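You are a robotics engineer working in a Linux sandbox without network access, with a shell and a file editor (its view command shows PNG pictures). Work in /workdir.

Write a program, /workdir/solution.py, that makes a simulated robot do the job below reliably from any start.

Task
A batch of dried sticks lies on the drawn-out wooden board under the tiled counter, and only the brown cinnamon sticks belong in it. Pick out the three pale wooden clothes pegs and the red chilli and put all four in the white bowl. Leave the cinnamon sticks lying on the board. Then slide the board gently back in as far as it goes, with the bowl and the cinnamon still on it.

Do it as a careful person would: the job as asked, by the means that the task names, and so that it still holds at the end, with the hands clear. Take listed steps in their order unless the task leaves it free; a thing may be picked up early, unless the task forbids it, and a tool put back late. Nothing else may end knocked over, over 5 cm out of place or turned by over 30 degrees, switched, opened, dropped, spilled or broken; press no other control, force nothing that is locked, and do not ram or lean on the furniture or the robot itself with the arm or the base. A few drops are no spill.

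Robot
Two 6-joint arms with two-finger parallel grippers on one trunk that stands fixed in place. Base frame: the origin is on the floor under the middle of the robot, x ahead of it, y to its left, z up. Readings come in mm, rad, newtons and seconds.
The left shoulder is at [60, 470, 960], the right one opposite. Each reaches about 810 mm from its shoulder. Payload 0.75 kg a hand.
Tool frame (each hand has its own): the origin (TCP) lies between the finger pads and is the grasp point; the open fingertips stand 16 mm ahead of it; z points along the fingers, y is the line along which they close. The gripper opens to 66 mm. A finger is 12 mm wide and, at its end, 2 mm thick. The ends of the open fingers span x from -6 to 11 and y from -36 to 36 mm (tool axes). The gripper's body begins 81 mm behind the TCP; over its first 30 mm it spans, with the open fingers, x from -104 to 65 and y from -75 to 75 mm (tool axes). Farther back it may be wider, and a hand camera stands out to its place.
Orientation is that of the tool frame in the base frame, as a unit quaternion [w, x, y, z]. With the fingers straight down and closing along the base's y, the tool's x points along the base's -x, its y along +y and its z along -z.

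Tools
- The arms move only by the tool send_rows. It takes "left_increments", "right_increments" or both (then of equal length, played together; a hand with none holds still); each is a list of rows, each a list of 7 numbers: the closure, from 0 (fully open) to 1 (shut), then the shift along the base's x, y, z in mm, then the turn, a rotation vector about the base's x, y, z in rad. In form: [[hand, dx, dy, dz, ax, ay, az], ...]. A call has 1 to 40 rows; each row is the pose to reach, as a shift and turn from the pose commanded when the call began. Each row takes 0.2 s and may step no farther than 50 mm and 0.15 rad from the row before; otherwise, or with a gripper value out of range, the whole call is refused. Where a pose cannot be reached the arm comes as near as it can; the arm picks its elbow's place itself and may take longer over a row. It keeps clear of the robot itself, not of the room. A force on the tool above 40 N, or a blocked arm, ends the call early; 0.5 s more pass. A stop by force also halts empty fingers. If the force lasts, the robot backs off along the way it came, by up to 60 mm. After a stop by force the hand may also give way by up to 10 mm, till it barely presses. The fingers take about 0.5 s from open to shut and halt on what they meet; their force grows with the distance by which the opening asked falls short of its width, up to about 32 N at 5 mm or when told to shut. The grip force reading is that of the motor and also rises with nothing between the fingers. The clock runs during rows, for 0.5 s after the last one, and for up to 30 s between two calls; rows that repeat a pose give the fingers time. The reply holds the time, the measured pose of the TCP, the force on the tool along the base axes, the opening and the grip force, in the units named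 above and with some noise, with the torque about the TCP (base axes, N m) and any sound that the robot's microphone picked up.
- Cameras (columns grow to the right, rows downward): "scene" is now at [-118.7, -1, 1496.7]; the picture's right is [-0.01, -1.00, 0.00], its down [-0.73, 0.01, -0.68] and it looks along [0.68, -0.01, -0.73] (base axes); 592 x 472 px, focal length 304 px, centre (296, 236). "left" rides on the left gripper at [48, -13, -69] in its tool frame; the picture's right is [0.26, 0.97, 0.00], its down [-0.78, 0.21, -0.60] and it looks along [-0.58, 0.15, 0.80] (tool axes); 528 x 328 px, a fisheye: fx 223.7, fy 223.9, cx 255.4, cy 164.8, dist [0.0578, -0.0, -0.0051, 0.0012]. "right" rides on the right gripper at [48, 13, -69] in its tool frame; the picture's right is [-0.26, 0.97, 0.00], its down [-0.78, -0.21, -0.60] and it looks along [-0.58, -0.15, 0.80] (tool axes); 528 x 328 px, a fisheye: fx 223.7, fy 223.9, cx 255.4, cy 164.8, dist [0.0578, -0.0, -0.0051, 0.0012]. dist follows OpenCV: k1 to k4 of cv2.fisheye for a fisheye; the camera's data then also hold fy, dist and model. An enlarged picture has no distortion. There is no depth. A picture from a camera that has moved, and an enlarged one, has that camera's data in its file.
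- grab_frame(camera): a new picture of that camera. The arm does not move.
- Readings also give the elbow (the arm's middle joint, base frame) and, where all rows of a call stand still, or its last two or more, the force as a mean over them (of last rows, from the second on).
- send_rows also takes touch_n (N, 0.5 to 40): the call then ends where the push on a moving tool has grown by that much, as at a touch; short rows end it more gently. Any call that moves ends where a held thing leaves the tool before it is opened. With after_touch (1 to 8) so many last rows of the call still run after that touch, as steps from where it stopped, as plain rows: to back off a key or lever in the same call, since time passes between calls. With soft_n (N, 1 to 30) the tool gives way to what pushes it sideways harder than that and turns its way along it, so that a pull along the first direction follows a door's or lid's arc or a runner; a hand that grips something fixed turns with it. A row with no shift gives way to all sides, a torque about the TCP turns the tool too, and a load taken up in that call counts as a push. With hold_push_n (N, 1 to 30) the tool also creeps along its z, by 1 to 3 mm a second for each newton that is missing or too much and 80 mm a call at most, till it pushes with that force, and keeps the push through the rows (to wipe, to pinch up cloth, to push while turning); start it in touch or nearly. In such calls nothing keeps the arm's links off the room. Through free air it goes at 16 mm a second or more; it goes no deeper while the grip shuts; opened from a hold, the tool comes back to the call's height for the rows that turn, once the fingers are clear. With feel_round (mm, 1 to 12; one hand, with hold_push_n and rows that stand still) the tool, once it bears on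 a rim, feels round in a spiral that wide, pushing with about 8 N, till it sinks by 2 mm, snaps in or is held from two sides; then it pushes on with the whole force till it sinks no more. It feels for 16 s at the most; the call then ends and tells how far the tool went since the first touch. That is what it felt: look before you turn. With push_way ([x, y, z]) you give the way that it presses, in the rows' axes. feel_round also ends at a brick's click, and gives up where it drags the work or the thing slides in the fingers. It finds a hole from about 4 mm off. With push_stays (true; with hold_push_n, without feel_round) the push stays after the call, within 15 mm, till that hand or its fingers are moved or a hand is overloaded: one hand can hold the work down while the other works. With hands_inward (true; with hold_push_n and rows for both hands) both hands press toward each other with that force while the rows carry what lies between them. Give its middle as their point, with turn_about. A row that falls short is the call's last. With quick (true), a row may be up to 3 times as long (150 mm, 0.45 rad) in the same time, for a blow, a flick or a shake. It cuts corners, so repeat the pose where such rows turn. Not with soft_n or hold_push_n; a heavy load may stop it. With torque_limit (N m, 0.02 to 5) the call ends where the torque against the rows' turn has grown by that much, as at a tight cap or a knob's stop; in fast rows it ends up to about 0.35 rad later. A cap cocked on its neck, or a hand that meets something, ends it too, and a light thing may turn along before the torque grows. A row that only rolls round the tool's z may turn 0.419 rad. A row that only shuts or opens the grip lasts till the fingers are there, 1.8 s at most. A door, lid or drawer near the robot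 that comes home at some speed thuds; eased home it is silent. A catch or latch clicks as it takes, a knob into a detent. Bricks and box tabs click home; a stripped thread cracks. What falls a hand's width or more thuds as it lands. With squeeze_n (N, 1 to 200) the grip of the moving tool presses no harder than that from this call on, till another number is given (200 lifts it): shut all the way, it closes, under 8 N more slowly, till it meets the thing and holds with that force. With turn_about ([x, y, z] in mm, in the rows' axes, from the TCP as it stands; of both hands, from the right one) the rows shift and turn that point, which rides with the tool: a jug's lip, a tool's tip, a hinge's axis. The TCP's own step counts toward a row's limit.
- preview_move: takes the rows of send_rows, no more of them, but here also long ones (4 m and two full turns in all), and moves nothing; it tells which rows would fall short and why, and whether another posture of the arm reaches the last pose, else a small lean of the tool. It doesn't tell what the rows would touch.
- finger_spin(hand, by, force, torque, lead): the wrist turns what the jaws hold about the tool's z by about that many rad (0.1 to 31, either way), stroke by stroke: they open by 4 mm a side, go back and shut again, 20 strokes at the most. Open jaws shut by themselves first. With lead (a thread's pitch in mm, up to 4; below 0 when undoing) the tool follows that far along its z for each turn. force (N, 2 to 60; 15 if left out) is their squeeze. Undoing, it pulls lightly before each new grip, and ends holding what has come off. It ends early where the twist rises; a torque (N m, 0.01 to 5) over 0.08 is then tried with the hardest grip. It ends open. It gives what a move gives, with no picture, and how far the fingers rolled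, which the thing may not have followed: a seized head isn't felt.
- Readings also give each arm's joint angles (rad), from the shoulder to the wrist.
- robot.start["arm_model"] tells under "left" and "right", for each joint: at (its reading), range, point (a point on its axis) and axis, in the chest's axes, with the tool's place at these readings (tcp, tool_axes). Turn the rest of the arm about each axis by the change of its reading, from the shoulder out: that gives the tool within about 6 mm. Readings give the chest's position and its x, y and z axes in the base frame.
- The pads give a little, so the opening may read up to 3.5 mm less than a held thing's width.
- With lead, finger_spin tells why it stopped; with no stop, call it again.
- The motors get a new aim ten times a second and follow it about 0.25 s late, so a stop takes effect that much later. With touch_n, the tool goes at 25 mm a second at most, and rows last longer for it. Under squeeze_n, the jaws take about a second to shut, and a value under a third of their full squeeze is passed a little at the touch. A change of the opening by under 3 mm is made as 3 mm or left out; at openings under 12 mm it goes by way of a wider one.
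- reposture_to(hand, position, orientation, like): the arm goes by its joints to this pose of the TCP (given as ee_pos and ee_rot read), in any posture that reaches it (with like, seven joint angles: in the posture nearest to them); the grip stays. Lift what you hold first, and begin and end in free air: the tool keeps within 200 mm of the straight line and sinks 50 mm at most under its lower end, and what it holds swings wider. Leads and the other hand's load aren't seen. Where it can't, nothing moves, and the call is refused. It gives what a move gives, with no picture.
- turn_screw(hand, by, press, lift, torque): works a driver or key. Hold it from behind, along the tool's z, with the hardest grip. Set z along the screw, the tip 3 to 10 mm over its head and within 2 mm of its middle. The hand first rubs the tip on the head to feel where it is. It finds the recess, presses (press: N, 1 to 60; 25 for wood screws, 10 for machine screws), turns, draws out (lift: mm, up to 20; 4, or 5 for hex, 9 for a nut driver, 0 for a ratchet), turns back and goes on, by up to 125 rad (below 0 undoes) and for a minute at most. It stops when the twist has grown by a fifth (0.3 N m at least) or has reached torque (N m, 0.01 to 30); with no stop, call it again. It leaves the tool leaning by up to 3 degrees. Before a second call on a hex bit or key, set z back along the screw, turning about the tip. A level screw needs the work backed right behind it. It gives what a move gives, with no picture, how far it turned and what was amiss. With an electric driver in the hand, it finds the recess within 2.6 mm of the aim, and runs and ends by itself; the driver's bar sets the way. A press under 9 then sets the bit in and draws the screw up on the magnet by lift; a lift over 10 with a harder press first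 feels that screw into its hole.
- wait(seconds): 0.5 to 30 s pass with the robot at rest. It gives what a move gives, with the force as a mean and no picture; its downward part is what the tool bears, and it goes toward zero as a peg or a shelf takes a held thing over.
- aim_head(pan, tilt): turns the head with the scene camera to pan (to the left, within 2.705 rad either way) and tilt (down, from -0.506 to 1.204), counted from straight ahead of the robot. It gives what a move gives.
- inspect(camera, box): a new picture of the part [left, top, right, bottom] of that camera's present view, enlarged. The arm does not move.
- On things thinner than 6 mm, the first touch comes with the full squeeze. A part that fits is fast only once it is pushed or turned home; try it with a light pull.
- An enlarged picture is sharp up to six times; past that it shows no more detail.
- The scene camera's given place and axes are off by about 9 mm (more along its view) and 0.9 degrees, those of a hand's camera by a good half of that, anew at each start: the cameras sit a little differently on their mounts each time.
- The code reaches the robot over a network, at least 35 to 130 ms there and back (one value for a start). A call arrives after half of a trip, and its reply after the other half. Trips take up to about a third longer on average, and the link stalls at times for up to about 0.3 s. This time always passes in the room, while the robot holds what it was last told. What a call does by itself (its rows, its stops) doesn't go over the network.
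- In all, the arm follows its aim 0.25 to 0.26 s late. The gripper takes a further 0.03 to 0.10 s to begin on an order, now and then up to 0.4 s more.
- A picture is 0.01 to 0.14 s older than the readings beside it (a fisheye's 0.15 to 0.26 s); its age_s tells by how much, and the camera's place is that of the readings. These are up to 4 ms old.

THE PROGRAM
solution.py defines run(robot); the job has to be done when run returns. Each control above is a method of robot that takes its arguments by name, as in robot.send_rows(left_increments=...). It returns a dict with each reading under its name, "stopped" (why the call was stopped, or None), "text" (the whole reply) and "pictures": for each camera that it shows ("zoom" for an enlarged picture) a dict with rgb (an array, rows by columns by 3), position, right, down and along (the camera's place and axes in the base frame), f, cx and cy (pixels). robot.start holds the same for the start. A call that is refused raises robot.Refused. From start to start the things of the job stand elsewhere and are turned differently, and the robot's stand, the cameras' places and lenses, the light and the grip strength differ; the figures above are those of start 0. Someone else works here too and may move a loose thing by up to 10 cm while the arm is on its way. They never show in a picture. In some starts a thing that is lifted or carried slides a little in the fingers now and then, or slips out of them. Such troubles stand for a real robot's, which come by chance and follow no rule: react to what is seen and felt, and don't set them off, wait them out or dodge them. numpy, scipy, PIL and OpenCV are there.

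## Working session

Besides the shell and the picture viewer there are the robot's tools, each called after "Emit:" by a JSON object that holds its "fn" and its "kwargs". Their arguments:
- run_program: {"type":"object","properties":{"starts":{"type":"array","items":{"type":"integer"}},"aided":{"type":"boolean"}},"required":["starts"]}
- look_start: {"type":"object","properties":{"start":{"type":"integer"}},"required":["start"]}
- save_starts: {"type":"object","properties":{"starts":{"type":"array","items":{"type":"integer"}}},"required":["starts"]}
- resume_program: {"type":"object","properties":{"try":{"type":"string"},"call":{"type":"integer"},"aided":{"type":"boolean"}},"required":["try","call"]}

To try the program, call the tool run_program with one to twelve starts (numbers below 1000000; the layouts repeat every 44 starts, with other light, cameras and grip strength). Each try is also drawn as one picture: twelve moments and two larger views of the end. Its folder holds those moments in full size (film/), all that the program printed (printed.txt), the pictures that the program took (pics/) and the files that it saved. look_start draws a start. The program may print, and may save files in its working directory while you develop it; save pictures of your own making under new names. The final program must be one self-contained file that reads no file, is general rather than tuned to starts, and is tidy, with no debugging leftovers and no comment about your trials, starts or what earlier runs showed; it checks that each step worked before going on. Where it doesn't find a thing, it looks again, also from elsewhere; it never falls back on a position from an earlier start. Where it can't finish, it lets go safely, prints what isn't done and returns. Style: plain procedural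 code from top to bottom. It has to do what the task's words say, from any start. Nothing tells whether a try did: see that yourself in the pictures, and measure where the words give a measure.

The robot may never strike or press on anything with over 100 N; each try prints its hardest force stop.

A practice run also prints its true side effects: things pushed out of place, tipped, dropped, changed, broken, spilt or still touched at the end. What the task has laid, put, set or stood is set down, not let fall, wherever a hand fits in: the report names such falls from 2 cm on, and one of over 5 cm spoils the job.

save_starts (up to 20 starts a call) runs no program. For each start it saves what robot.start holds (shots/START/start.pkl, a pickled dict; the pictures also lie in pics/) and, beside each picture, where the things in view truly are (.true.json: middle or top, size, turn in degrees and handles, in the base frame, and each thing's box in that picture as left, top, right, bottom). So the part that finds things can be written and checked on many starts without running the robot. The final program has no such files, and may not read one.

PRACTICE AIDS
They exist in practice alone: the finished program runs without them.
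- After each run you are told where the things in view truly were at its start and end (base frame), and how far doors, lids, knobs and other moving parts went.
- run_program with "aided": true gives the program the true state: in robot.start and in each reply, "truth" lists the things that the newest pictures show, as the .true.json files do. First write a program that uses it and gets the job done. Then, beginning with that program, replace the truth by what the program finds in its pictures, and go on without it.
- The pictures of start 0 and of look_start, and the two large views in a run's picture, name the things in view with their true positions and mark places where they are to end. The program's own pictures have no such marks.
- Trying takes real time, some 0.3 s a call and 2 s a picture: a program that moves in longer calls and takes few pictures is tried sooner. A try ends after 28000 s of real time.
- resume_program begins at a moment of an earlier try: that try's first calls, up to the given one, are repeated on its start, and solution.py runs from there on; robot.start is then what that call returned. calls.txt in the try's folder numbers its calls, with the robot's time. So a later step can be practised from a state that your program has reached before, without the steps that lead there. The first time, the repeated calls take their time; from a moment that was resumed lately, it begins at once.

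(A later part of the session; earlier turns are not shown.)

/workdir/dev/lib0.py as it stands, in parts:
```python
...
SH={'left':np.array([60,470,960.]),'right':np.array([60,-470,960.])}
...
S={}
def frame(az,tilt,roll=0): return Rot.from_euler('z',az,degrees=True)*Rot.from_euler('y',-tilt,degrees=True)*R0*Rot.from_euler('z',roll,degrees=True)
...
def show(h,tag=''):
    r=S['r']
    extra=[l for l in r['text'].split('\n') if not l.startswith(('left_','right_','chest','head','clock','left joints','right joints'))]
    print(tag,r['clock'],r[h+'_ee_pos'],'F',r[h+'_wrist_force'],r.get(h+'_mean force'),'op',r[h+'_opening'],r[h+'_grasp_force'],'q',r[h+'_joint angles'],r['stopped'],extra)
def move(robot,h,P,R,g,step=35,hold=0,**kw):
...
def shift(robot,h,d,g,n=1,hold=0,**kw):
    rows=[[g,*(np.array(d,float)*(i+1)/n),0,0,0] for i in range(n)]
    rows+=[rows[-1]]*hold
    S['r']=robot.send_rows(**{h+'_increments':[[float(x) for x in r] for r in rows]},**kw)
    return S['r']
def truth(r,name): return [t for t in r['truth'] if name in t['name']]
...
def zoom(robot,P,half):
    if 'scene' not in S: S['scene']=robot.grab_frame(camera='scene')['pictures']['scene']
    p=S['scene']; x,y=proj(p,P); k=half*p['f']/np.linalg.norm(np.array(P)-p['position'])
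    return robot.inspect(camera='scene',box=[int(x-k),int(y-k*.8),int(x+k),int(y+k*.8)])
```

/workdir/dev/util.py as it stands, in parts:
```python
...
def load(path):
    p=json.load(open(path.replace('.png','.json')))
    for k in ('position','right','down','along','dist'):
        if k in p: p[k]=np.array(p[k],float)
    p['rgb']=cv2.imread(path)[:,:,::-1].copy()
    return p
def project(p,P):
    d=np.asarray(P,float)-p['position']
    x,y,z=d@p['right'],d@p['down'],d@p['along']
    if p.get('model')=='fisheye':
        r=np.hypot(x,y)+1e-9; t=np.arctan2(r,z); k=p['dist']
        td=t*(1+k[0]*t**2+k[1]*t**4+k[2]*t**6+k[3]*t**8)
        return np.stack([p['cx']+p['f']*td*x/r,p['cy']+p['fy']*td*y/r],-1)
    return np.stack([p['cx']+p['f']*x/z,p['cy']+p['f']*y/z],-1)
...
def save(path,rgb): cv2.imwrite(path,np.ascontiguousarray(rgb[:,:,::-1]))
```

```bash
cd /workdir; head -14 runs/006_start0/printed.txt | cut -c1-250; ls runs/006_start0/pics/*.png; cat >> dev/util.py <<'E'
def montage(paths,out,cols=3,w=None,gain=1.0):
    ims=[cv2.imread(p) for p in paths]
    if w: ims=[cv2.resize(i,(w,int(i.shape[0]*w/i.shape[1])),interpolation=cv2.INTER_AREA) for i in ims]
    H=max(i.shape[0] for i in ims); W=max(i.shape[1] for i in ims)
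    rows=-(-len(ims)//cols); M=np.zeros((rows*H,cols*W,3),np.uint8)
    for k,(i,p) in enumerate(zip(ims,paths)):
        i=np.clip(i*gain,0,255).astype(np.uint8)
        cv2.putText(i,'/'.join(p.split('/')[-3::2])[:-4],(3,14),0,.45,(0,255,255),1)
        M[k//cols*H:k//cols*H+i.shape[0],k%cols*W:k%cols*W+i.shape[1]]=i
    cv2.imwrite(out,M)
E
cat > dev/mm.py <<'E'
import sys; sys.path.insert(0,'/workdir/dev')
from util import *
montage(sys.argv[4:],'/workdir/dev/a.png',int(sys.argv[1]),int(sys.argv[2]) or None,float(sys.argv[3]))
E
python3 dev/mm.py 3 480 1.4 $(ls runs/006_start0/pics/*.png | tail -n +4 | grep -v scene)
```

```text
 8.4 [386.1, -193.3, 914.6] F [2.1, -2.0, 6.5] None op 66.1 0.1 q [0.698, 0.019, 0.0, 2.297, 0.339, 0.037, -0.246] None ["right hand out of reach, approached as far as the arm can: row 9 (row 9: the arm can't take that pose from this posture; short b
 9.6 [387.2, -191.4, 912.8] F [2.3, -2.9, 7.0] None op 66.1 0.1 q [0.702, 0.03, 0.0, 2.297, 0.354, 0.019, -0.262] None ["right hand out of reach, approached as far as the arm can: row 1 (row 1: the arm can't take that pose from this posture; short by
 11.0 [387.3, -190.4, 912.4] F [3.2, -1.7, 6.1] None op 0.0 25.1 q [0.705, 0.033, 0.0, 2.299, 0.375, 0.009, -0.279] None ["right hand out of reach, approached as far as the arm can: row 1 (row 1: the arm can't take that pose from this posture; short 
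 13.8 [414.4, -100.8, 786.8] F [-5.2, -7.8, 9.0] [-6.12, -7.0, 8.4] op 0.0 25.1 q [0.805, 0.67, 0.0, 2.133, -0.005, -0.773, 0.002] None []
 15.7 [427.4, -86.2, 787.4] F [-7.5, -8.3, 7.6] None op 0.0 25.3 q [0.806, 0.695, 0.0, 2.058, -0.002, -0.728, 0.0] None []
 17.3 [440.9, -70.3, 787.9] F [-10.0, -9.7, 7.8] None op 0.0 24.7 q [0.808, 0.721, 0.0, 1.974, -0.002, -0.67, -0.002] None []
 19.0 [453.2, -57.4, 785.2] F [-14.8, -15.5, 11.7] None op 0.0 25.3 q [0.81, 0.754, 0.0, 1.894, -0.003, -0.618, 0.0] None []
[('soup bowl', [672.0, 162.0, 830.0], None, 0), ('pull-out board', [738.0, 224.0, 786.0], 186.3, None)]
 20.8 [466.7, -43.4, 784.3] F [-15.5, -15.8, 10.1] None op 0.0 25.0 q [0.808, 0.789, 0.0, 1.808, -0.005, -0.565, 0.002] None []
 22.5 [480.9, -29.3, 784.3] F [-16.2, -16.5, 10.3] None op 0.0 25.2 q [0.806, 0.824, 0.0, 1.716, -0.009, -0.508, 0.003] None []
 24.1 [495.1, -15.2, 784.2] F [-17.4, -16.4, 10.2] None op 0.0 25.3 q [0.806, 0.862, 0.0, 1.62, -0.012, -0.45, 0.005] None []
[('soup bowl', [714.0, 205.0, 830.0], None, 0), ('pull-out board', [780.0, 267.0, 786.0], 126.4, None)]
 25.9 [508.9, -0.5, 783.7] F [-16.9, -18.2, 9.9] None op 0.0 25.0 q [0.805, 0.906, 0.0, 1.517, -0.019, -0.389, 0.009] None []
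 27.5 [523.4, 14.3, 782.6] F [-19.0, -18.0, 9.7] None op 0.0 24.9 q [0.805, 0.958, 0.0, 1.4, -0.023, -0.328, 0.014] None []
runs/006_start0/pics/000_left.png
runs/006_start0/pics/000_right.png
runs/006_start0/pics/000_scene.png
runs/006_start0/pics/006_right.png
runs/006_start0/pics/007_zoom.png
runs/006_start0/pics/009_zoom.png
runs/006_start0/pics/013_scene.png
runs/006_start0/pics/014_zoom.png
runs/006_start0/pics/019_zoom.png
runs/006_start0/pics/024_zoom.png
runs/006_start0/pics/029_zoom.png
runs/006_start0/pics/034_zoom.png
runs/006_start0/pics/038_zoom.png
runs/006_start0/pics/040_zoom.png
```

View /workdir/dev/a.png

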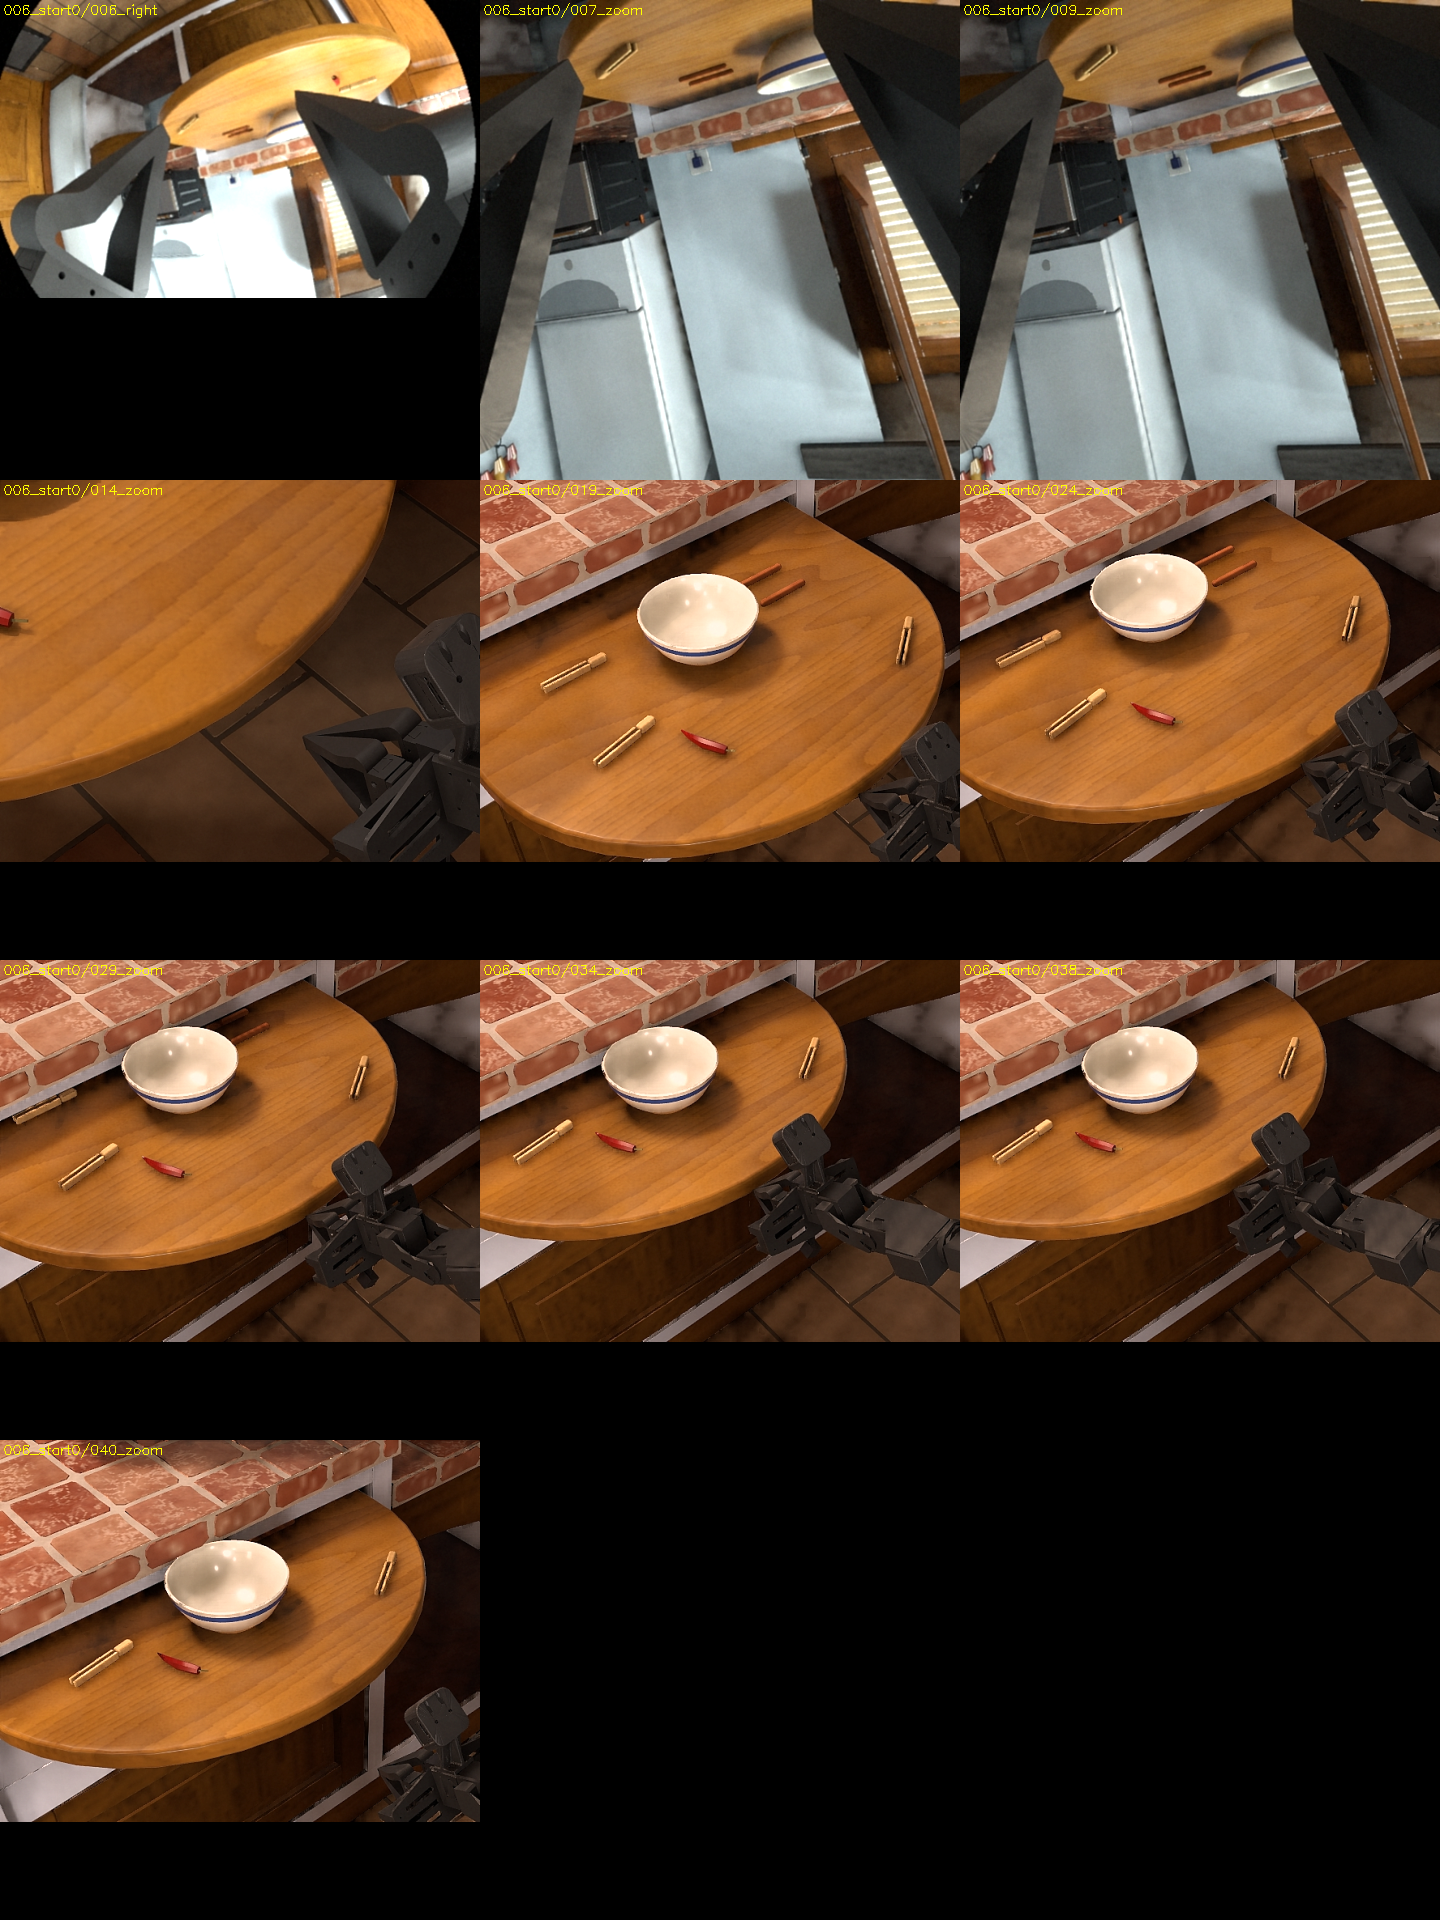

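```bash
cd /workdir; cat dev/lib0.py > solution.py; cat >> solution.py <<'E'
def rep(z): print([(t['name'],t['centre'],t.get('now'),t.get('tilt'),t.get('yaw')) for t in z['truth'] if t['name'] in('soup bowl','pull-out board')])
def azim(P,h): return np.degrees(np.arctan2(*(P-SH[h])[1::-1]))
def run(robot):
    S['r']=robot.start
    H=np.array(truth(robot.start,'board')[0]['handles'][0])
    B=np.array(truth(robot.start,'bowl')[0]['centre']); B[2]=861
    move(robot,'right',[260,-400,1050],frame(15,0),0)
    S['r']=robot.aim_head(pan=0.05,tilt=0.78)
    az=azim(B,'left'); e=np.array([np.cos(np.radians(az)),np.sin(np.radians(az)),0])
    R=frame(az,24,-90)
    G=B-67*e-8*Z
    move(robot,'left',G-90*R.apply(Z),R,0.3); show('left')
    move(robot,'left',G-40*R.apply(Z),R,0.3,hold=2); show('left')
    robot.grab_frame(camera='left'); zoom(robot,G,130)
    move(robot,'left',G,R,0.3,step=10); show('left')
    zoom(robot,G,130)
    shift(robot,'left',[0,0,0],1,n=1,hold=4,squeeze_n=25); show('left')
    rep(zoom(robot,G,130))
    shift(robot,'left',[0,0,8],1,n=2); show('left')
    rep(zoom(robot,G,130))
    D=190
    shift(robot,'left',-D*U,1,n=16); show('left')
    rep(zoom(robot,G-D*U,130))
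    shift(robot,'left',[0,0,-8],1,n=2); show('left')
    shift(robot,'left',[0,0,0],0.4,n=1,hold=3); show('left')
    rep(zoom(robot,G-D*U,130))
    shift(robot,'left',-90*R.apply(Z),0.4,n=5); show('left')
    P=H+130*V-25*U+16*Z
    R=frame(azim(P,'left'),15,0)
    move(robot,'left',P+150*Z,R,1); show('left')
    move(robot,'left',P,R,1); show('left')
    zoom(robot,P,130)
    for i in range(14):
        r=shift(robot,'left',20*U,1,n=5); show('left')
        if i>8: rep(zoom(robot,H+250*U,300))
        if r['stopped']: break
    shift(robot,'left',-80*U,1,n=5); show('left')
    shift(robot,'left',150*Z,1,n=5); show('left')
E
```

```text
(no output)
```

Emit:
{"fn": "run_program", "kwargs": {"starts": [0], "aided": true}}

```text
start 0: the program ran to its end; ended at 58 s after 43 calls; force stops 0; side effects: none; picture: runs/007_start0/film.png
truly, at the start (base frame, mm): dried chilli middle [490.0, 126.0, 806.0], turned -116.0 degrees; soup bowl middle [662.0, 153.0, 830.0], turned -45.0 degrees; dolly peg middle [488.0, 216.0, 805.0], turned -34.0 degrees; dolly peg middle [598.0, 301.0, 805.0], turned -45.0 degrees; dolly peg middle [684.0, -110.0, 805.0], turned -10.0 degrees; pull-out board middle [728.0, 215.0, 786.0], slid to 200.0 (shut 0.0, open 200.0)
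truly, at the end (base frame, mm): dried chilli middle [642.0, 279.0, 806.0], turned -116.0 degrees; soup bowl middle [681.0, 148.0, 830.0], turned -16.0 degrees; dolly peg middle [641.0, 369.0, 805.0], turned -34.0 degrees; dolly peg middle [751.0, 454.0, 805.0], turned -45.0 degrees; dolly peg middle [837.0, 43.0, 805.0], turned -10.0 degrees; pull-out board middle [881.0, 368.0, 786.0], slid to -16.2 (shut 0.0, open 200.0)
truly, parts that move: pull-out board slides from 0 (shut) to 200 (open) mm: 200 at the start, -16.2 to 200 on the way, -16.2 at the end
, -7.8, 2.8] None op 1.1 0.1 q [0.967, 0.632, 0.0, 1.511, 0.019, 0.726, -0.066] None []
 33.7 [373.1, 47.0, 806.8] F [6.4, -8.3, 0.9] None op 1.1 0.1 q [0.923, 0.632, 0.0, 1.529, 0.04, 0.716, -0.122] None []
 35.3 [378.2, 52.9, 805.1] F [3.9, -16.5, -1.6] None op 0.2 0.1 q [0.902, 0.63, 0.0, 1.539, 0.068, 0.71, -0.18] None []
 37.0 [389.2, 63.8, 805.3] F [0.9, -15.9, -1.8] None op 0.0 0.1 q [0.867, 0.627, 0.0, 1.548, 0.091, 0.707, -0.236] None []
 38.6 [402.6, 77.2, 805.4] F [0.2, -13.9, -0.1] None op 0.0 0.1 q [0.826, 0.623, 0.0, 1.552, 0.108, 0.712, -0.286] None []
 40.3 [417.8, 92.1, 805.7] F [0.7, -14.1, -2.4] None op 0.0 0.0 q [0.782, 0.621, 0.0, 1.555, 0.126, 0.712, -0.346] None []
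 41.9 [432.2, 106.7, 806.0] F [-5.2, -7.5, -2.8] None op 0.0 0.0 q [0.737, 0.621, 0.0, 1.555, 0.143, 0.716, -0.401] None []
 43.6 [444.6, 120.7, 806.8] F [-15.1, 1.2, -2.4] None op 0.0 0.0 q [0.696, 0.621, 0.0, 1.55, 0.159, 0.728, -0.449] None []
 45.2 [458.7, 135.6, 809.1] F [-22.7, 5.7, 0.5] None op 0.0 0.0 q [0.653, 0.623, 0.0, 1.538, 0.173, 0.749, -0.499] None []
 46.9 [472.3, 149.3, 809.3] F [-23.5, 5.8, 1.2] None op 0.0 0.0 q [0.613, 0.632, 0.0, 1.522, 0.187, 0.761, -0.548] None []
[('soup bowl', [623.0, 90.0, 830.0], None, 0, -16.0), ('pull-out board', [823.0, 310.0, 786.0], 65.8, None, None)]
 48.7 [486.3, 163.3, 809.4] F [-24.2, 4.8, 2.0] None op 0.0 0.1 q [0.571, 0.641, 0.0, 1.503, 0.199, 0.775, -0.593] None []
[('soup bowl', [637.0, 104.0, 830.0], None, 0, -16.0), ('pull-out board', [837.0, 324.0, 786.0], 46.0, None, None)]
 50.5 [501.1, 177.5, 809.5] F [-25.6, 5.7, 1.5] None op 0.0 0.0 q [0.529, 0.656, 0.0, 1.473, 0.208, 0.801, -0.639] None []
[('soup bowl', [652.0, 119.0, 830.0], None, 0, -16.0), ('pull-out board', [852.0, 338.0, 786.0], 24.9, None, None)]
 52.3 [515.4, 191.7, 809.7] F [-26.6, 6.9, 2.5] None op 0.0 0.0 q [0.49, 0.674, 0.0, 1.44, 0.216, 0.824, -0.679] None []
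[('soup bowl', [666.0, 133.0, 830.0], None, 0, -16.0), ('pull-out board', [866.0, 353.0, 786.0], 4.9, None, None)]
 54.1 [530.2, 206.2, 809.9] F [-29.0, 6.1, 4.4] None op 0.0 0.0 q [0.45, 0.695, 0.0, 1.4, 0.223, 0.852, -0.717] None []
[('soup bowl', [681.0, 148.0, 830.0], None, 0, -16.0), ('pull-out board', [881.0, 368.0, 786.0], -16.1, None, None)]
 55.9 [482.1, 162.3, 795.9] F [16.1, -9.6, -5.9] None op 1.1 0.1 q [0.583, 0.665, 0.0, 1.51, 0.176, 0.759, -0.55] None []
 57.6 [486.3, 158.7, 942.0] F [0.8, 0.6, -7.9] None op 1.1 0.1 q [0.585, 0.483, 0.0, 1.297, 0.133, 1.152, -0.471] None []
```

```bash
cd /workdir; head -22 runs/007_start0/printed.txt | cut -c1-200; python3 dev/mm.py 3 480 1.4 $(ls runs/007_start0/pics/*.png | tail -n +4 | grep -v scene | head -9); tail -5 runs/007_start0/calls.txt
```

```text
 6.8 [563.3, 203.9, 934.4] F [-14.4, 7.2, -0.5] None op 46.1 0.0 q [0.492, 0.518, 0.0, 1.299, -0.017, 0.923, 1.583] None []
 8.3 [589.6, 190.6, 887.6] F [-17.7, 8.5, 0.7] [-16.8, 8.33, 0.65] op 46.1 0.0 q [0.487, 0.66, 0.0, 1.216, -0.003, 0.843, 1.578] None []
 10.2 [602.0, 184.3, 853.1] F [-18.6, 9.4, 1.5] None op 46.1 0.0 q [0.485, 0.754, 0.0, 1.164, -0.003, 0.801, 1.578] None []
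 13.2 [603.1, 182.6, 853.4] F [-3.8, 1.7, 3.6] [-11.18, 5.21, 2.68] op 4.0 31.8 q [0.485, 0.759, 0.0, 1.155, 0.005, 0.801, 1.566] None []
[('soup bowl', [653.0, 125.0, 835.0], None, 7, -13.0), ('pull-out board', [728.0, 215.0, 786.0], 199.9, None, None)]
 14.4 [602.2, 183.2, 854.0] F [-12.6, 5.5, -2.0] None op 4.0 32.9 q [0.485, 0.759, 0.0, 1.15, 0.003, 0.815, 1.567] None []
[('soup bowl', [652.0, 126.0, 834.0], None, 6, -13.0), ('pull-out board', [728.0, 215.0, 786.0], 199.9, None, None)]
 18.5 [476.3, 58.3, 850.8] F [4.8, -1.3, -1.2] None op 4.0 31.4 q [0.833, 0.684, 0.0, 1.306, -0.222, 0.777, 2.054] None []
[('soup bowl', [527.0, 1.0, 835.0], None, 7, -12.0), ('pull-out board', [728.0, 215.0, 786.0], 199.9, None, None)]
 19.7 [475.1, 56.3, 850.7] F [9.2, -8.2, 5.6] None op 4.0 32.0 q [0.836, 0.682, 0.0, 1.307, -0.225, 0.77, 2.063] None []
 22.2 [474.7, 56.5, 850.8] F [-4.3, 4.6, -0.9] [-3.79, 4.61, -1.45] op 40.0 0.0 q [0.838, 0.682, 0.0, 1.307, -0.225, 0.773, 2.063] None []
[('soup bowl', [528.0, -5.0, 830.0], None, 0, -16.0), ('pull-out board', [728.0, 215.0, 786.0], 199.9, None, None)]
 24.0 [441.7, 67.1, 917.4] F [13.2, -13.3, -2.1] None op 40.0 0.1 q [0.873, 0.503, 0.0, 1.386, -0.213, 0.888, 2.063] None []
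 28.5 [347.8, 20.9, 960.5] F [-4.8, 9.2, -6.6] None op 1.1 0.1 q [0.984, 0.49, 0.0, 1.216, 0.045, 1.222, -0.017] None []
 30.1 [348.2, 17.4, 819.0] F [2.8, -1.8, 5.3] None op 1.1 0.1 q [1.002, 0.63, 0.0, 1.489, 0.007, 0.74, -0.019] None []
 32.1 [359.9, 31.4, 812.1] F [3.9, -7.8, 2.8] None op 1.1 0.1 q [0.967, 0.632, 0.0, 1.511, 0.019, 0.726, -0.066] None []
 33.7 [373.1, 47.0, 806.8] F [6.4, -8.3, 0.9] None op 1.1 0.1 q [0.923, 0.632, 0.0, 1.529, 0.04, 0.716, -0.122] None []
 35.3 [378.2, 52.9, 805.1] F [3.9, -16.5, -1.6] None op 0.2 0.1 q [0.902, 0.63, 0.0, 1.539, 0.068, 0.71, -0.18] None []
 37.0 [389.2, 63.8, 805.3] F [0.9, -15.9, -1.8] None op 0.0 0.1 q [0.867, 0.627, 0.0, 1.548, 0.091, 0.707, -0.236] None []
 38.6 [402.6, 77.2, 805.4] F [0.2, -13.9, -0.1] None op 0.0 0.1 q [0.826, 0.623, 0.0, 1.552, 0.108, 0.712, -0.286] None []
 40.3 [417.8, 92.1, 805.7] F [0.7, -14.1, -2.4] None op 0.0 0.0 q [0.782, 0.621, 0.0, 1.555, 0.126, 0.712, -0.346] None []
 41.9 [432.2, 106.7, 806.0] F [-5.2, -7.5, -2.8] None op 0.0 0.0 q [0.737, 0.621, 0.0, 1.555, 0.143, 0.716, -0.401] None []
39 52.4 s inspect
40 54.1 s send_rows
41 54.2 s inspect
42 55.9 s send_rows
43 57.6 s send_rows
```

View /workdir/dev/a.png

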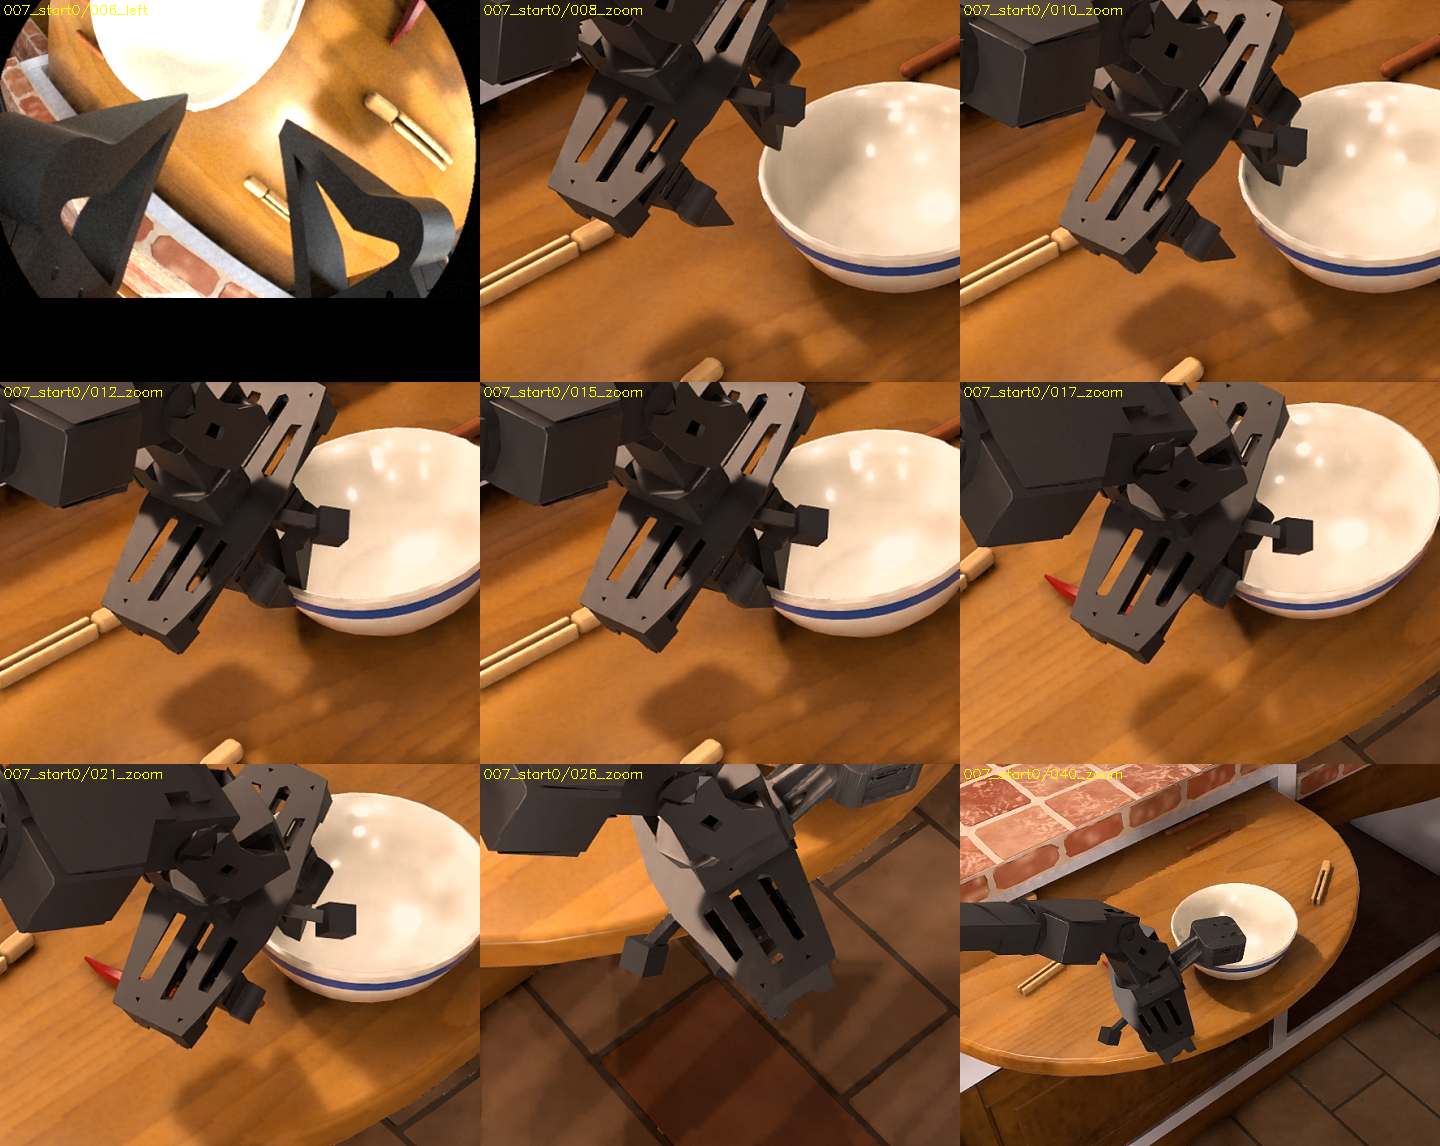

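```bash
cd /workdir/dev; cat > t2.py <<'E'
from util import *
def seg(c,yaw,l,z):
    d=np.array([np.cos(np.radians(yaw)),np.sin(np.radians(yaw)),0]); return np.array([c[0],c[1],z])+np.linspace(-l/2,l/2,10)[:,None]*d
out=[]
for f in ['006_left','010_zoom']:
    p=load(f'../runs/007_start0/pics/{f}.png')
    im=cv2.resize(p['rgb'],None,fx=1.6,fy=1.6)
    a=np.linspace(0,6.283,60)
    L=[np.stack([662+73*np.cos(a),153+73*np.sin(a),861+0*a],1),seg((488,216),-34,90,806),seg((598,301),-45,90,806),seg((490,126),-116,68,806)]
    from lib0 import *
    R=frame(-27.8,24,-90); T=np.array([589.6, 190.6, 887.6]) if 'left' in f else np.array([602.0, 184.3, 853.1])
    L.append(T+R.apply([[0,-23,16],[0,23,16]]))
    for l in L: cv2.polylines(im,[((project(p,l)+.5)*1.6).astype(np.int32)],False,(0,255,0),1)
    out.append(cv2.resize(im,(int(im.shape[1]*600/im.shape[0]),600)))
save('a.png',np.hstack(out))
E
python3 t2.py
```

```text
(no output)
```

View /workdir/dev/a.png

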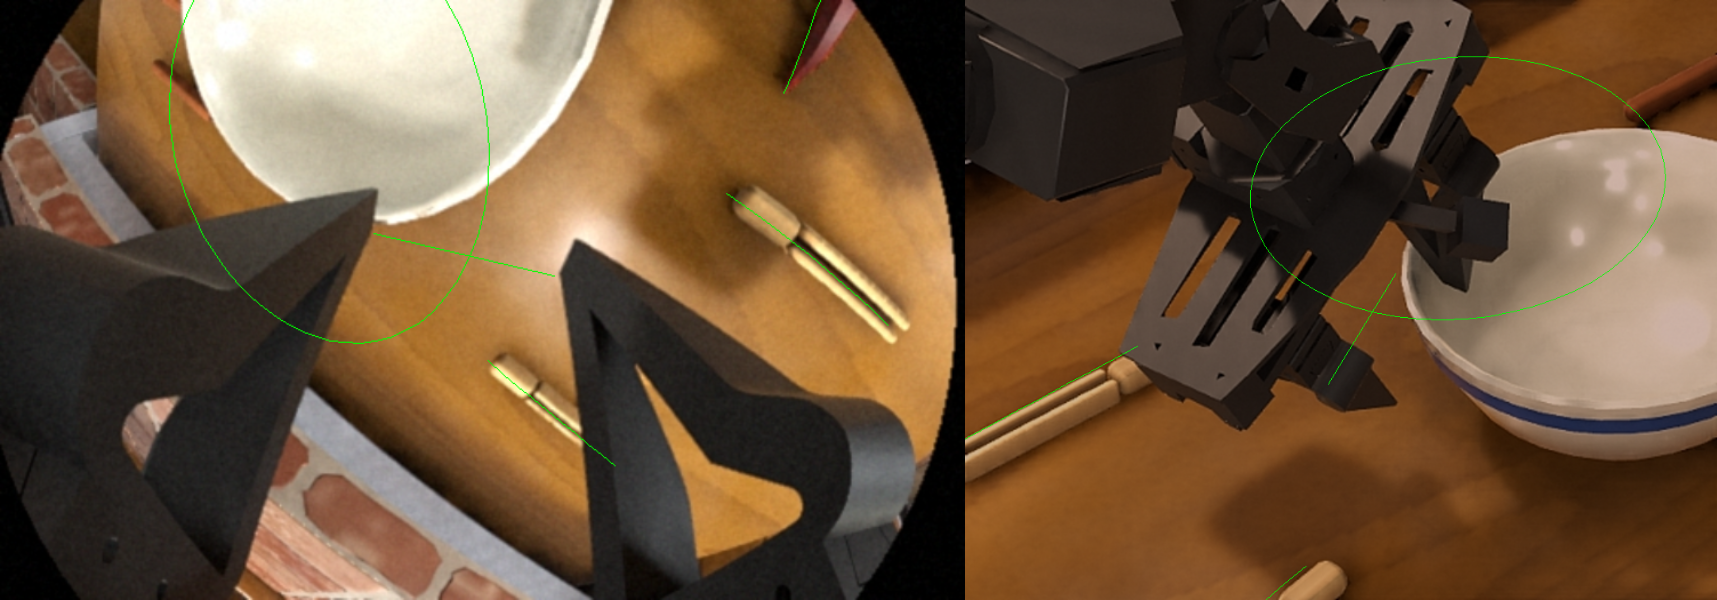

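```bash
cd /workdir; cat dev/lib0.py > solution.py; cat >> solution.py <<'E'
def rep(z): print([(t['name'],t['centre'],t.get('now'),t.get('tilt'),t.get('yaw')) for t in z['truth'] if t['name'] in('soup bowl','pull-out board')])
def azim(P,h): return np.degrees(np.arctan2(*(P-SH[h])[1::-1]))
def run(robot):
    S['r']=robot.start
    H=np.array([458,-55,786])
    for i in range(8):
        r=shift(robot,'left',8*U,1,n=4,hold=2); show('left')
        rep(zoom(robot,H+300*U,300))
        if r['stopped']: break
    shift(robot,'left',-80*U,1,n=5); show('left')
    rep(zoom(robot,H+300*U,300))
    shift(robot,'left',200*Z,1,n=6); show('left')
    move(robot,'left',[260,430,1120],frame(-10,0),0)
    P=np.array([250,-60,1130.])
    for az,tilt,roll,g in [(90,50,0,0.0),(90,50,90,0.0),(90,50,90,0.8),(90,50,-90,0.8)]:
        move(robot,'right',P,frame(az-20,tilt-10,roll),g,hold=3); show('right')
        zoom(robot,P+frame(az-20,tilt-10,roll).apply([0,0,-40]),130)
E
```

```text
(no output)
```

Emit:
{"fn": "resume_program", "kwargs": {"try": "007_start0", "call": 40, "aided": true}}

```text
start 0: the program ran to its end; ended at 90 s after 29 calls; force stops 0; side effects: bowl was pushed out of place; picture: runs/008_start0/film.png
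truly, at the start (base frame, mm): dried chilli middle [490.0, 126.0, 806.0], turned -116.0 degrees; soup bowl middle [662.0, 153.0, 830.0], turned -45.0 degrees; dolly peg middle [488.0, 216.0, 805.0], turned -34.0 degrees; dolly peg middle [598.0, 301.0, 805.0], turned -45.0 degrees; dolly peg middle [684.0, -110.0, 805.0], turned -10.0 degrees; pull-out board middle [728.0, 215.0, 786.0], slid to 200.0 (shut 0.0, open 200.0)
truly, at the end (base frame, mm): dried chilli middle [690.0, 327.0, 806.0], turned -116.0 degrees; soup bowl middle [729.0, 196.0, 830.0], turned -16.0 degrees; dolly peg middle [689.0, 417.0, 805.0], turned -34.0 degrees; dolly peg middle [799.0, 502.0, 805.0], turned -45.0 degrees; dolly peg middle [885.0, 91.0, 805.0], turned -10.0 degrees; pull-out board middle [929.0, 416.0, 786.0], slid to -84.1 (shut 0.0, open 200.0)
truly, parts that move: pull-out board slides from 0 (shut) to 200 (open) mm: 200 at the start, -84.1 to 200 on the way, -84.1 at the end
.721, 0.0, 1.347, 0.23, 0.887, -0.761] None []
[('soup bowl', [698.0, 165.0, 830.0], None, 0, -16.0), ('pull-out board', [898.0, 385.0, 786.0], -40.9, None, None)]
 62.1 [553.7, 229.4, 810.1] F [-29.8, 7.4, 4.9] [-30.74, 6.66, 5.48] op 0.0 0.1 q [0.387, 0.731, 0.0, 1.328, 0.232, 0.897, -0.775] None []
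[('soup bowl', [704.0, 171.0, 830.0], None, 0, -16.0), ('pull-out board', [904.0, 391.0, 786.0], -49.4, None, None)]
 64.1 [559.9, 235.2, 810.2] F [-30.8, 7.7, 5.9] [-31.13, 7.03, 5.05] op 0.0 0.0 q [0.374, 0.742, 0.0, 1.307, 0.232, 0.911, -0.787] None []
[('soup bowl', [710.0, 177.0, 830.0], None, 0, -16.0), ('pull-out board', [910.0, 397.0, 786.0], -57.6, None, None)]
 66.1 [565.5, 241.3, 810.0] F [-30.1, 6.4, 4.2] [-32.28, 7.0, 4.86] op 0.0 0.1 q [0.358, 0.754, 0.0, 1.285, 0.234, 0.925, -0.799] None []
[('soup bowl', [716.0, 183.0, 830.0], None, 0, -16.0), ('pull-out board', [916.0, 403.0, 786.0], -66.1, None, None)]
 68.2 [571.7, 247.0, 810.1] F [-33.0, 7.5, 5.8] [-32.59, 6.84, 5.57] op 0.0 0.1 q [0.344, 0.764, 0.0, 1.264, 0.236, 0.937, -0.812] None []
[('soup bowl', [722.0, 189.0, 830.0], None, 0, -16.0), ('pull-out board', [922.0, 409.0, 786.0], -74.6, None, None)]
 70.2 [578.4, 253.6, 810.2] F [-33.3, 7.2, 6.3] [-33.52, 7.5, 5.75] op 0.0 0.0 q [0.328, 0.778, 0.0, 1.236, 0.237, 0.953, -0.826] None []
[('soup bowl', [728.0, 196.0, 830.0], None, 0, -16.0), ('pull-out board', [929.0, 415.0, 786.0], -84.0, None, None)]
 72.0 [528.7, 208.9, 794.4] F [19.1, -9.2, -6.7] None op 1.1 0.2 q [0.45, 0.717, 0.0, 1.412, 0.211, 0.826, -0.695] None []
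[('soup bowl', [729.0, 196.0, 830.0], None, 0, -16.0), ('pull-out board', [929.0, 416.0, 786.0], -84.1, None, None)]
 73.9 [534.5, 204.8, 989.1] F [0.7, 0.3, -7.9] None op 1.1 0.1 q [0.454, 0.538, 0.0, 1.047, 0.157, 1.365, -0.581] None []
 80.2 [252.8, -65.8, 1124.2] F [-4.7, -12.5, -6.3] [-5.81, -11.97, -6.46] op 66.1 0.1 q [1.086, -0.124, 0.0, 1.651, 0.113, 0.934, -0.173] None []
 84.6 [249.6, -57.6, 1131.6] F [-1.1, -8.2, -2.0] [-2.59, -8.46, -3.82] op 66.1 0.0 q [1.121, -0.103, 0.0, 1.6, 0.056, 0.962, 1.457] None []
 86.3 [250.0, -56.6, 1128.9] F [1.8, 0.2, 2.7] [1.99, 5.2, 5.6] op 13.0 0.0 q [1.11, -0.101, 0.0, 1.611, 0.086, 0.944, 1.433] None []
 90.2 [249.3, -59.4, 1126.5] F [-2.5, -3.9, -5.0] None op 13.0 0.0 q [1.114, -0.103, 0.0, 1.613, 0.07, 0.962, 3.056] None ['right hand out of reach, approached as far as the arm can: row 16 (row 16: joint 6 at its end (1 is at the shoulder); short by 2.0 mm and 0.105 rad)']
```

```bash
cd /workdir; python3 dev/mm.py 3 592 1.5 $(ls runs/008_start0/pics/*.png | grep zoom | tail -5); cat dev/lib0.py > solution.py; cat >> solution.py <<'E'
def rep(z): print([(t['name'],t['centre'],t.get('now'),t.get('tilt'),t.get('yaw')) for t in z['truth'] if t['name'] in('soup bowl','pull-out board')])
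def azim(P,h): return np.degrees(np.arctan2(*(P-SH[h])[1::-1]))
def run(robot):
    S['r']=robot.start
    H=np.array(truth(robot.start,'board')[0]['handles'][0])
    move(robot,'right',[260,-400,1050],frame(15,0),0)
    S['r']=robot.aim_head(pan=0.05,tilt=0.78)
    P=H+130*V-10*U+12*Z
    R=frame(azim(P,'left')+20,20,0)
    move(robot,'left',P+150*Z,R,1); show('left')
    move(robot,'left',P,R,1); show('left')
    shift(robot,'left',235*U,1,n=30); show('left')
    rep(zoom(robot,H+300*U,300))
    for i in range(12):
        r=shift(robot,'left',20*U,1,n=5); show('left')
        rep(zoom(robot,H+300*U,300))
        if r['stopped']: break
    shift(robot,'left',-80*U,1,n=5); show('left')
    shift(robot,'left',150*Z,1,n=5); show('left')
E
```

```text
(no output)
```

View /workdir/dev/a.png

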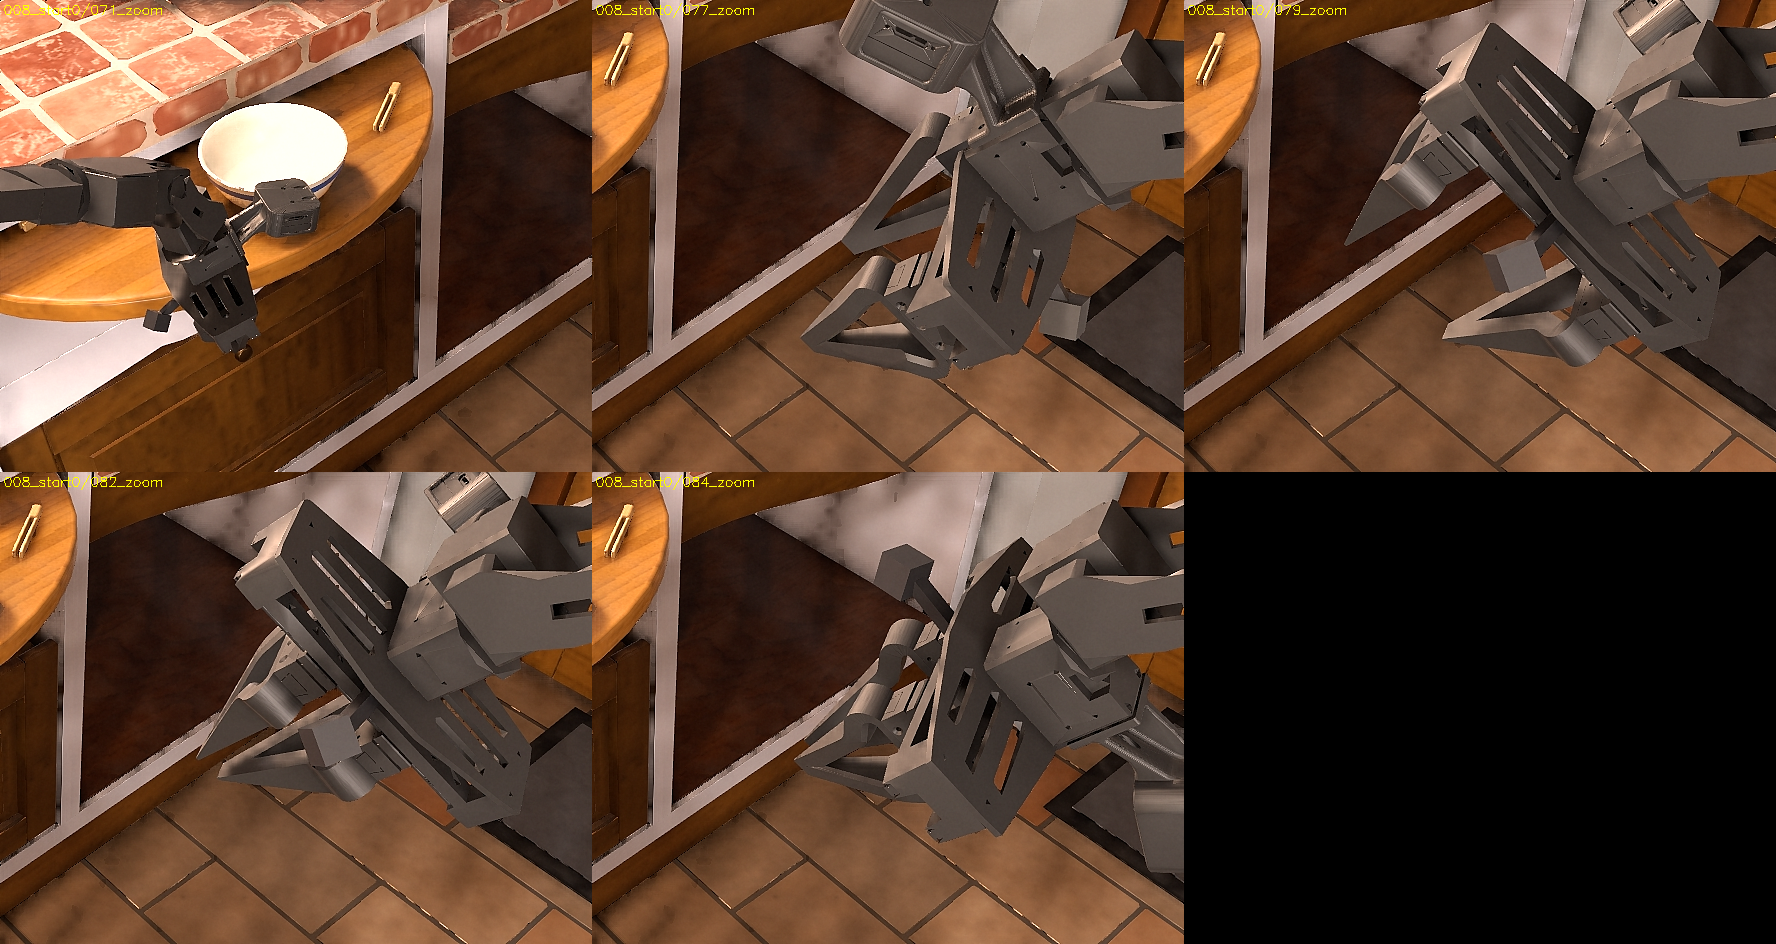

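Emit:
{"fn": "run_program", "kwargs": {"starts": [24], "aided": true}}

```text
start 24: the program ran to its end; ended at 27 s after 21 calls; force stops 1, the hardest at 40 N; side effects: none; picture: runs/009_start24/film.png
truly, at the start (base frame, mm): dried chilli middle [427.0, 55.0, 806.0], turned -61.0 degrees; soup bowl middle [510.0, -70.0, 830.0], turned -58.0 degrees; dolly peg middle [599.0, 81.0, 805.0], turned -160.0 degrees; dolly peg middle [536.0, 168.0, 805.0], turned -45.0 degrees; dolly peg middle [647.0, -118.0, 805.0], turned 77.0 degrees; pull-out board middle [728.0, 144.0, 786.0], slid to 200.0 (shut 0.0, open 200.0)
truly, at the end (base frame, mm): dried chilli middle [652.0, 280.0, 806.0], turned -61.0 degrees; soup bowl middle [727.0, 146.0, 830.0], turned -57.0 degrees; dolly peg middle [824.0, 306.0, 805.0], turned -160.0 degrees; dolly peg middle [761.0, 393.0, 805.0], turned -45.0 degrees; dolly peg middle [872.0, 107.0, 805.0], turned 76.0 degrees; pull-out board middle [953.0, 369.0, 786.0], slid to -118.4 (shut 0.0, open 200.0); cinnamon stick middle [938.0, 146.0, 804.0], turned -45.0 degrees
truly, parts that move: pull-out board slides from 0 (shut) to 200 (open) mm: 200 at the start, -118.4 to 200 on the way, -118.4 at the end
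, 0.419] None []
 7.3 [361.0, -45.9, 803.7] F [3.4, -3.6, 4.9] None op 0.0 18.5 q [1.086, 0.826, 0.0, 1.19, -0.183, 0.799, 0.494] None []
 13.9 [507.5, 108.8, 794.9] F [-24.6, 7.9, 0.0] None op 0.0 18.7 q [0.668, 0.761, 0.0, 1.347, 0.052, 0.691, -0.093] None []
[('soup bowl', [651.0, 71.0, 830.0], None, 0, -58.0), ('pull-out board', [869.0, 285.0, 786.0], 0.1, None, None)]
 15.6 [522.0, 123.2, 794.9] F [-27.4, 8.3, 2.4] None op 0.0 18.1 q [0.628, 0.771, 0.0, 1.326, 0.073, 0.707, -0.143] None []
[('soup bowl', [665.0, 85.0, 830.0], None, 0, -58.0), ('pull-out board', [883.0, 299.0, 786.0], -19.8, None, None)]
 17.3 [536.2, 137.8, 794.7] F [-27.6, 8.8, 3.7] None op 0.0 18.5 q [0.588, 0.784, 0.0, 1.302, 0.091, 0.724, -0.192] None []
[('soup bowl', [679.0, 100.0, 830.0], None, 0, -58.0), ('pull-out board', [898.0, 313.0, 786.0], -39.8, None, None)]
 18.9 [551.4, 152.7, 794.5] F [-30.1, 9.2, 4.5] None op 0.0 18.2 q [0.548, 0.799, 0.0, 1.272, 0.11, 0.744, -0.239] None []
[('soup bowl', [694.0, 114.0, 830.0], None, 0, -58.0), ('pull-out board', [912.0, 328.0, 786.0], -60.5, None, None)]
 20.6 [566.9, 168.5, 794.4] F [-33.5, 12.0, 5.1] None op 0.0 18.2 q [0.508, 0.819, 0.0, 1.232, 0.122, 0.77, -0.283] None []
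[('soup bowl', [710.0, 130.0, 830.0], None, 0, -58.0), ('pull-out board', [928.0, 344.0, 786.0], -82.5, None, None)]
 22.3 [580.9, 182.7, 794.1] F [-34.8, 11.8, 5.1] None op 0.0 18.0 q [0.471, 0.84, 0.0, 1.192, 0.136, 0.794, -0.323] None []
[('soup bowl', [723.0, 144.0, 830.0], None, 0, -58.0), ('pull-out board', [942.0, 358.0, 786.0], -102.1, None, None)]
 23.9 [589.2, 189.6, 794.2] F [13.9, -5.8, 0.3] None op 0.0 0.2 q [0.45, 0.855, 0.0, 1.161, 0.152, 0.813, -0.351] stopped in row 5 (left hand): the force on the tool passed its limit at 40 N (the readings are from after the stop); the commanded pose is now the measured one ['stops so far: 1, the hardest at 40 N', 'stopped in row 5 (left hand): the force on the tool passed its limit at 40 N (the readings are from after the stop); the commanded pose is now the measured one']
[('soup bowl', [727.0, 146.0, 830.0], None, 0, -57.0), ('pull-out board', [953.0, 369.0, 786.0], -118.4, None, None)]
 25.6 [530.7, 136.4, 781.4] F [20.0, -13.2, -6.4] None op 0.0 0.0 q [0.597, 0.808, 0.0, 1.297, 0.089, 0.731, -0.176] None ['stops so far: 1, the hardest at 40 N']
 27.1 [533.3, 133.5, 925.8] F [-2.8, 2.7, -8.8] None op 0.0 0.0 q [0.599, 0.634, 0.0, 1.105, 0.065, 1.103, -0.138] None ['stops so far: 1, the hardest at 40 N']
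```

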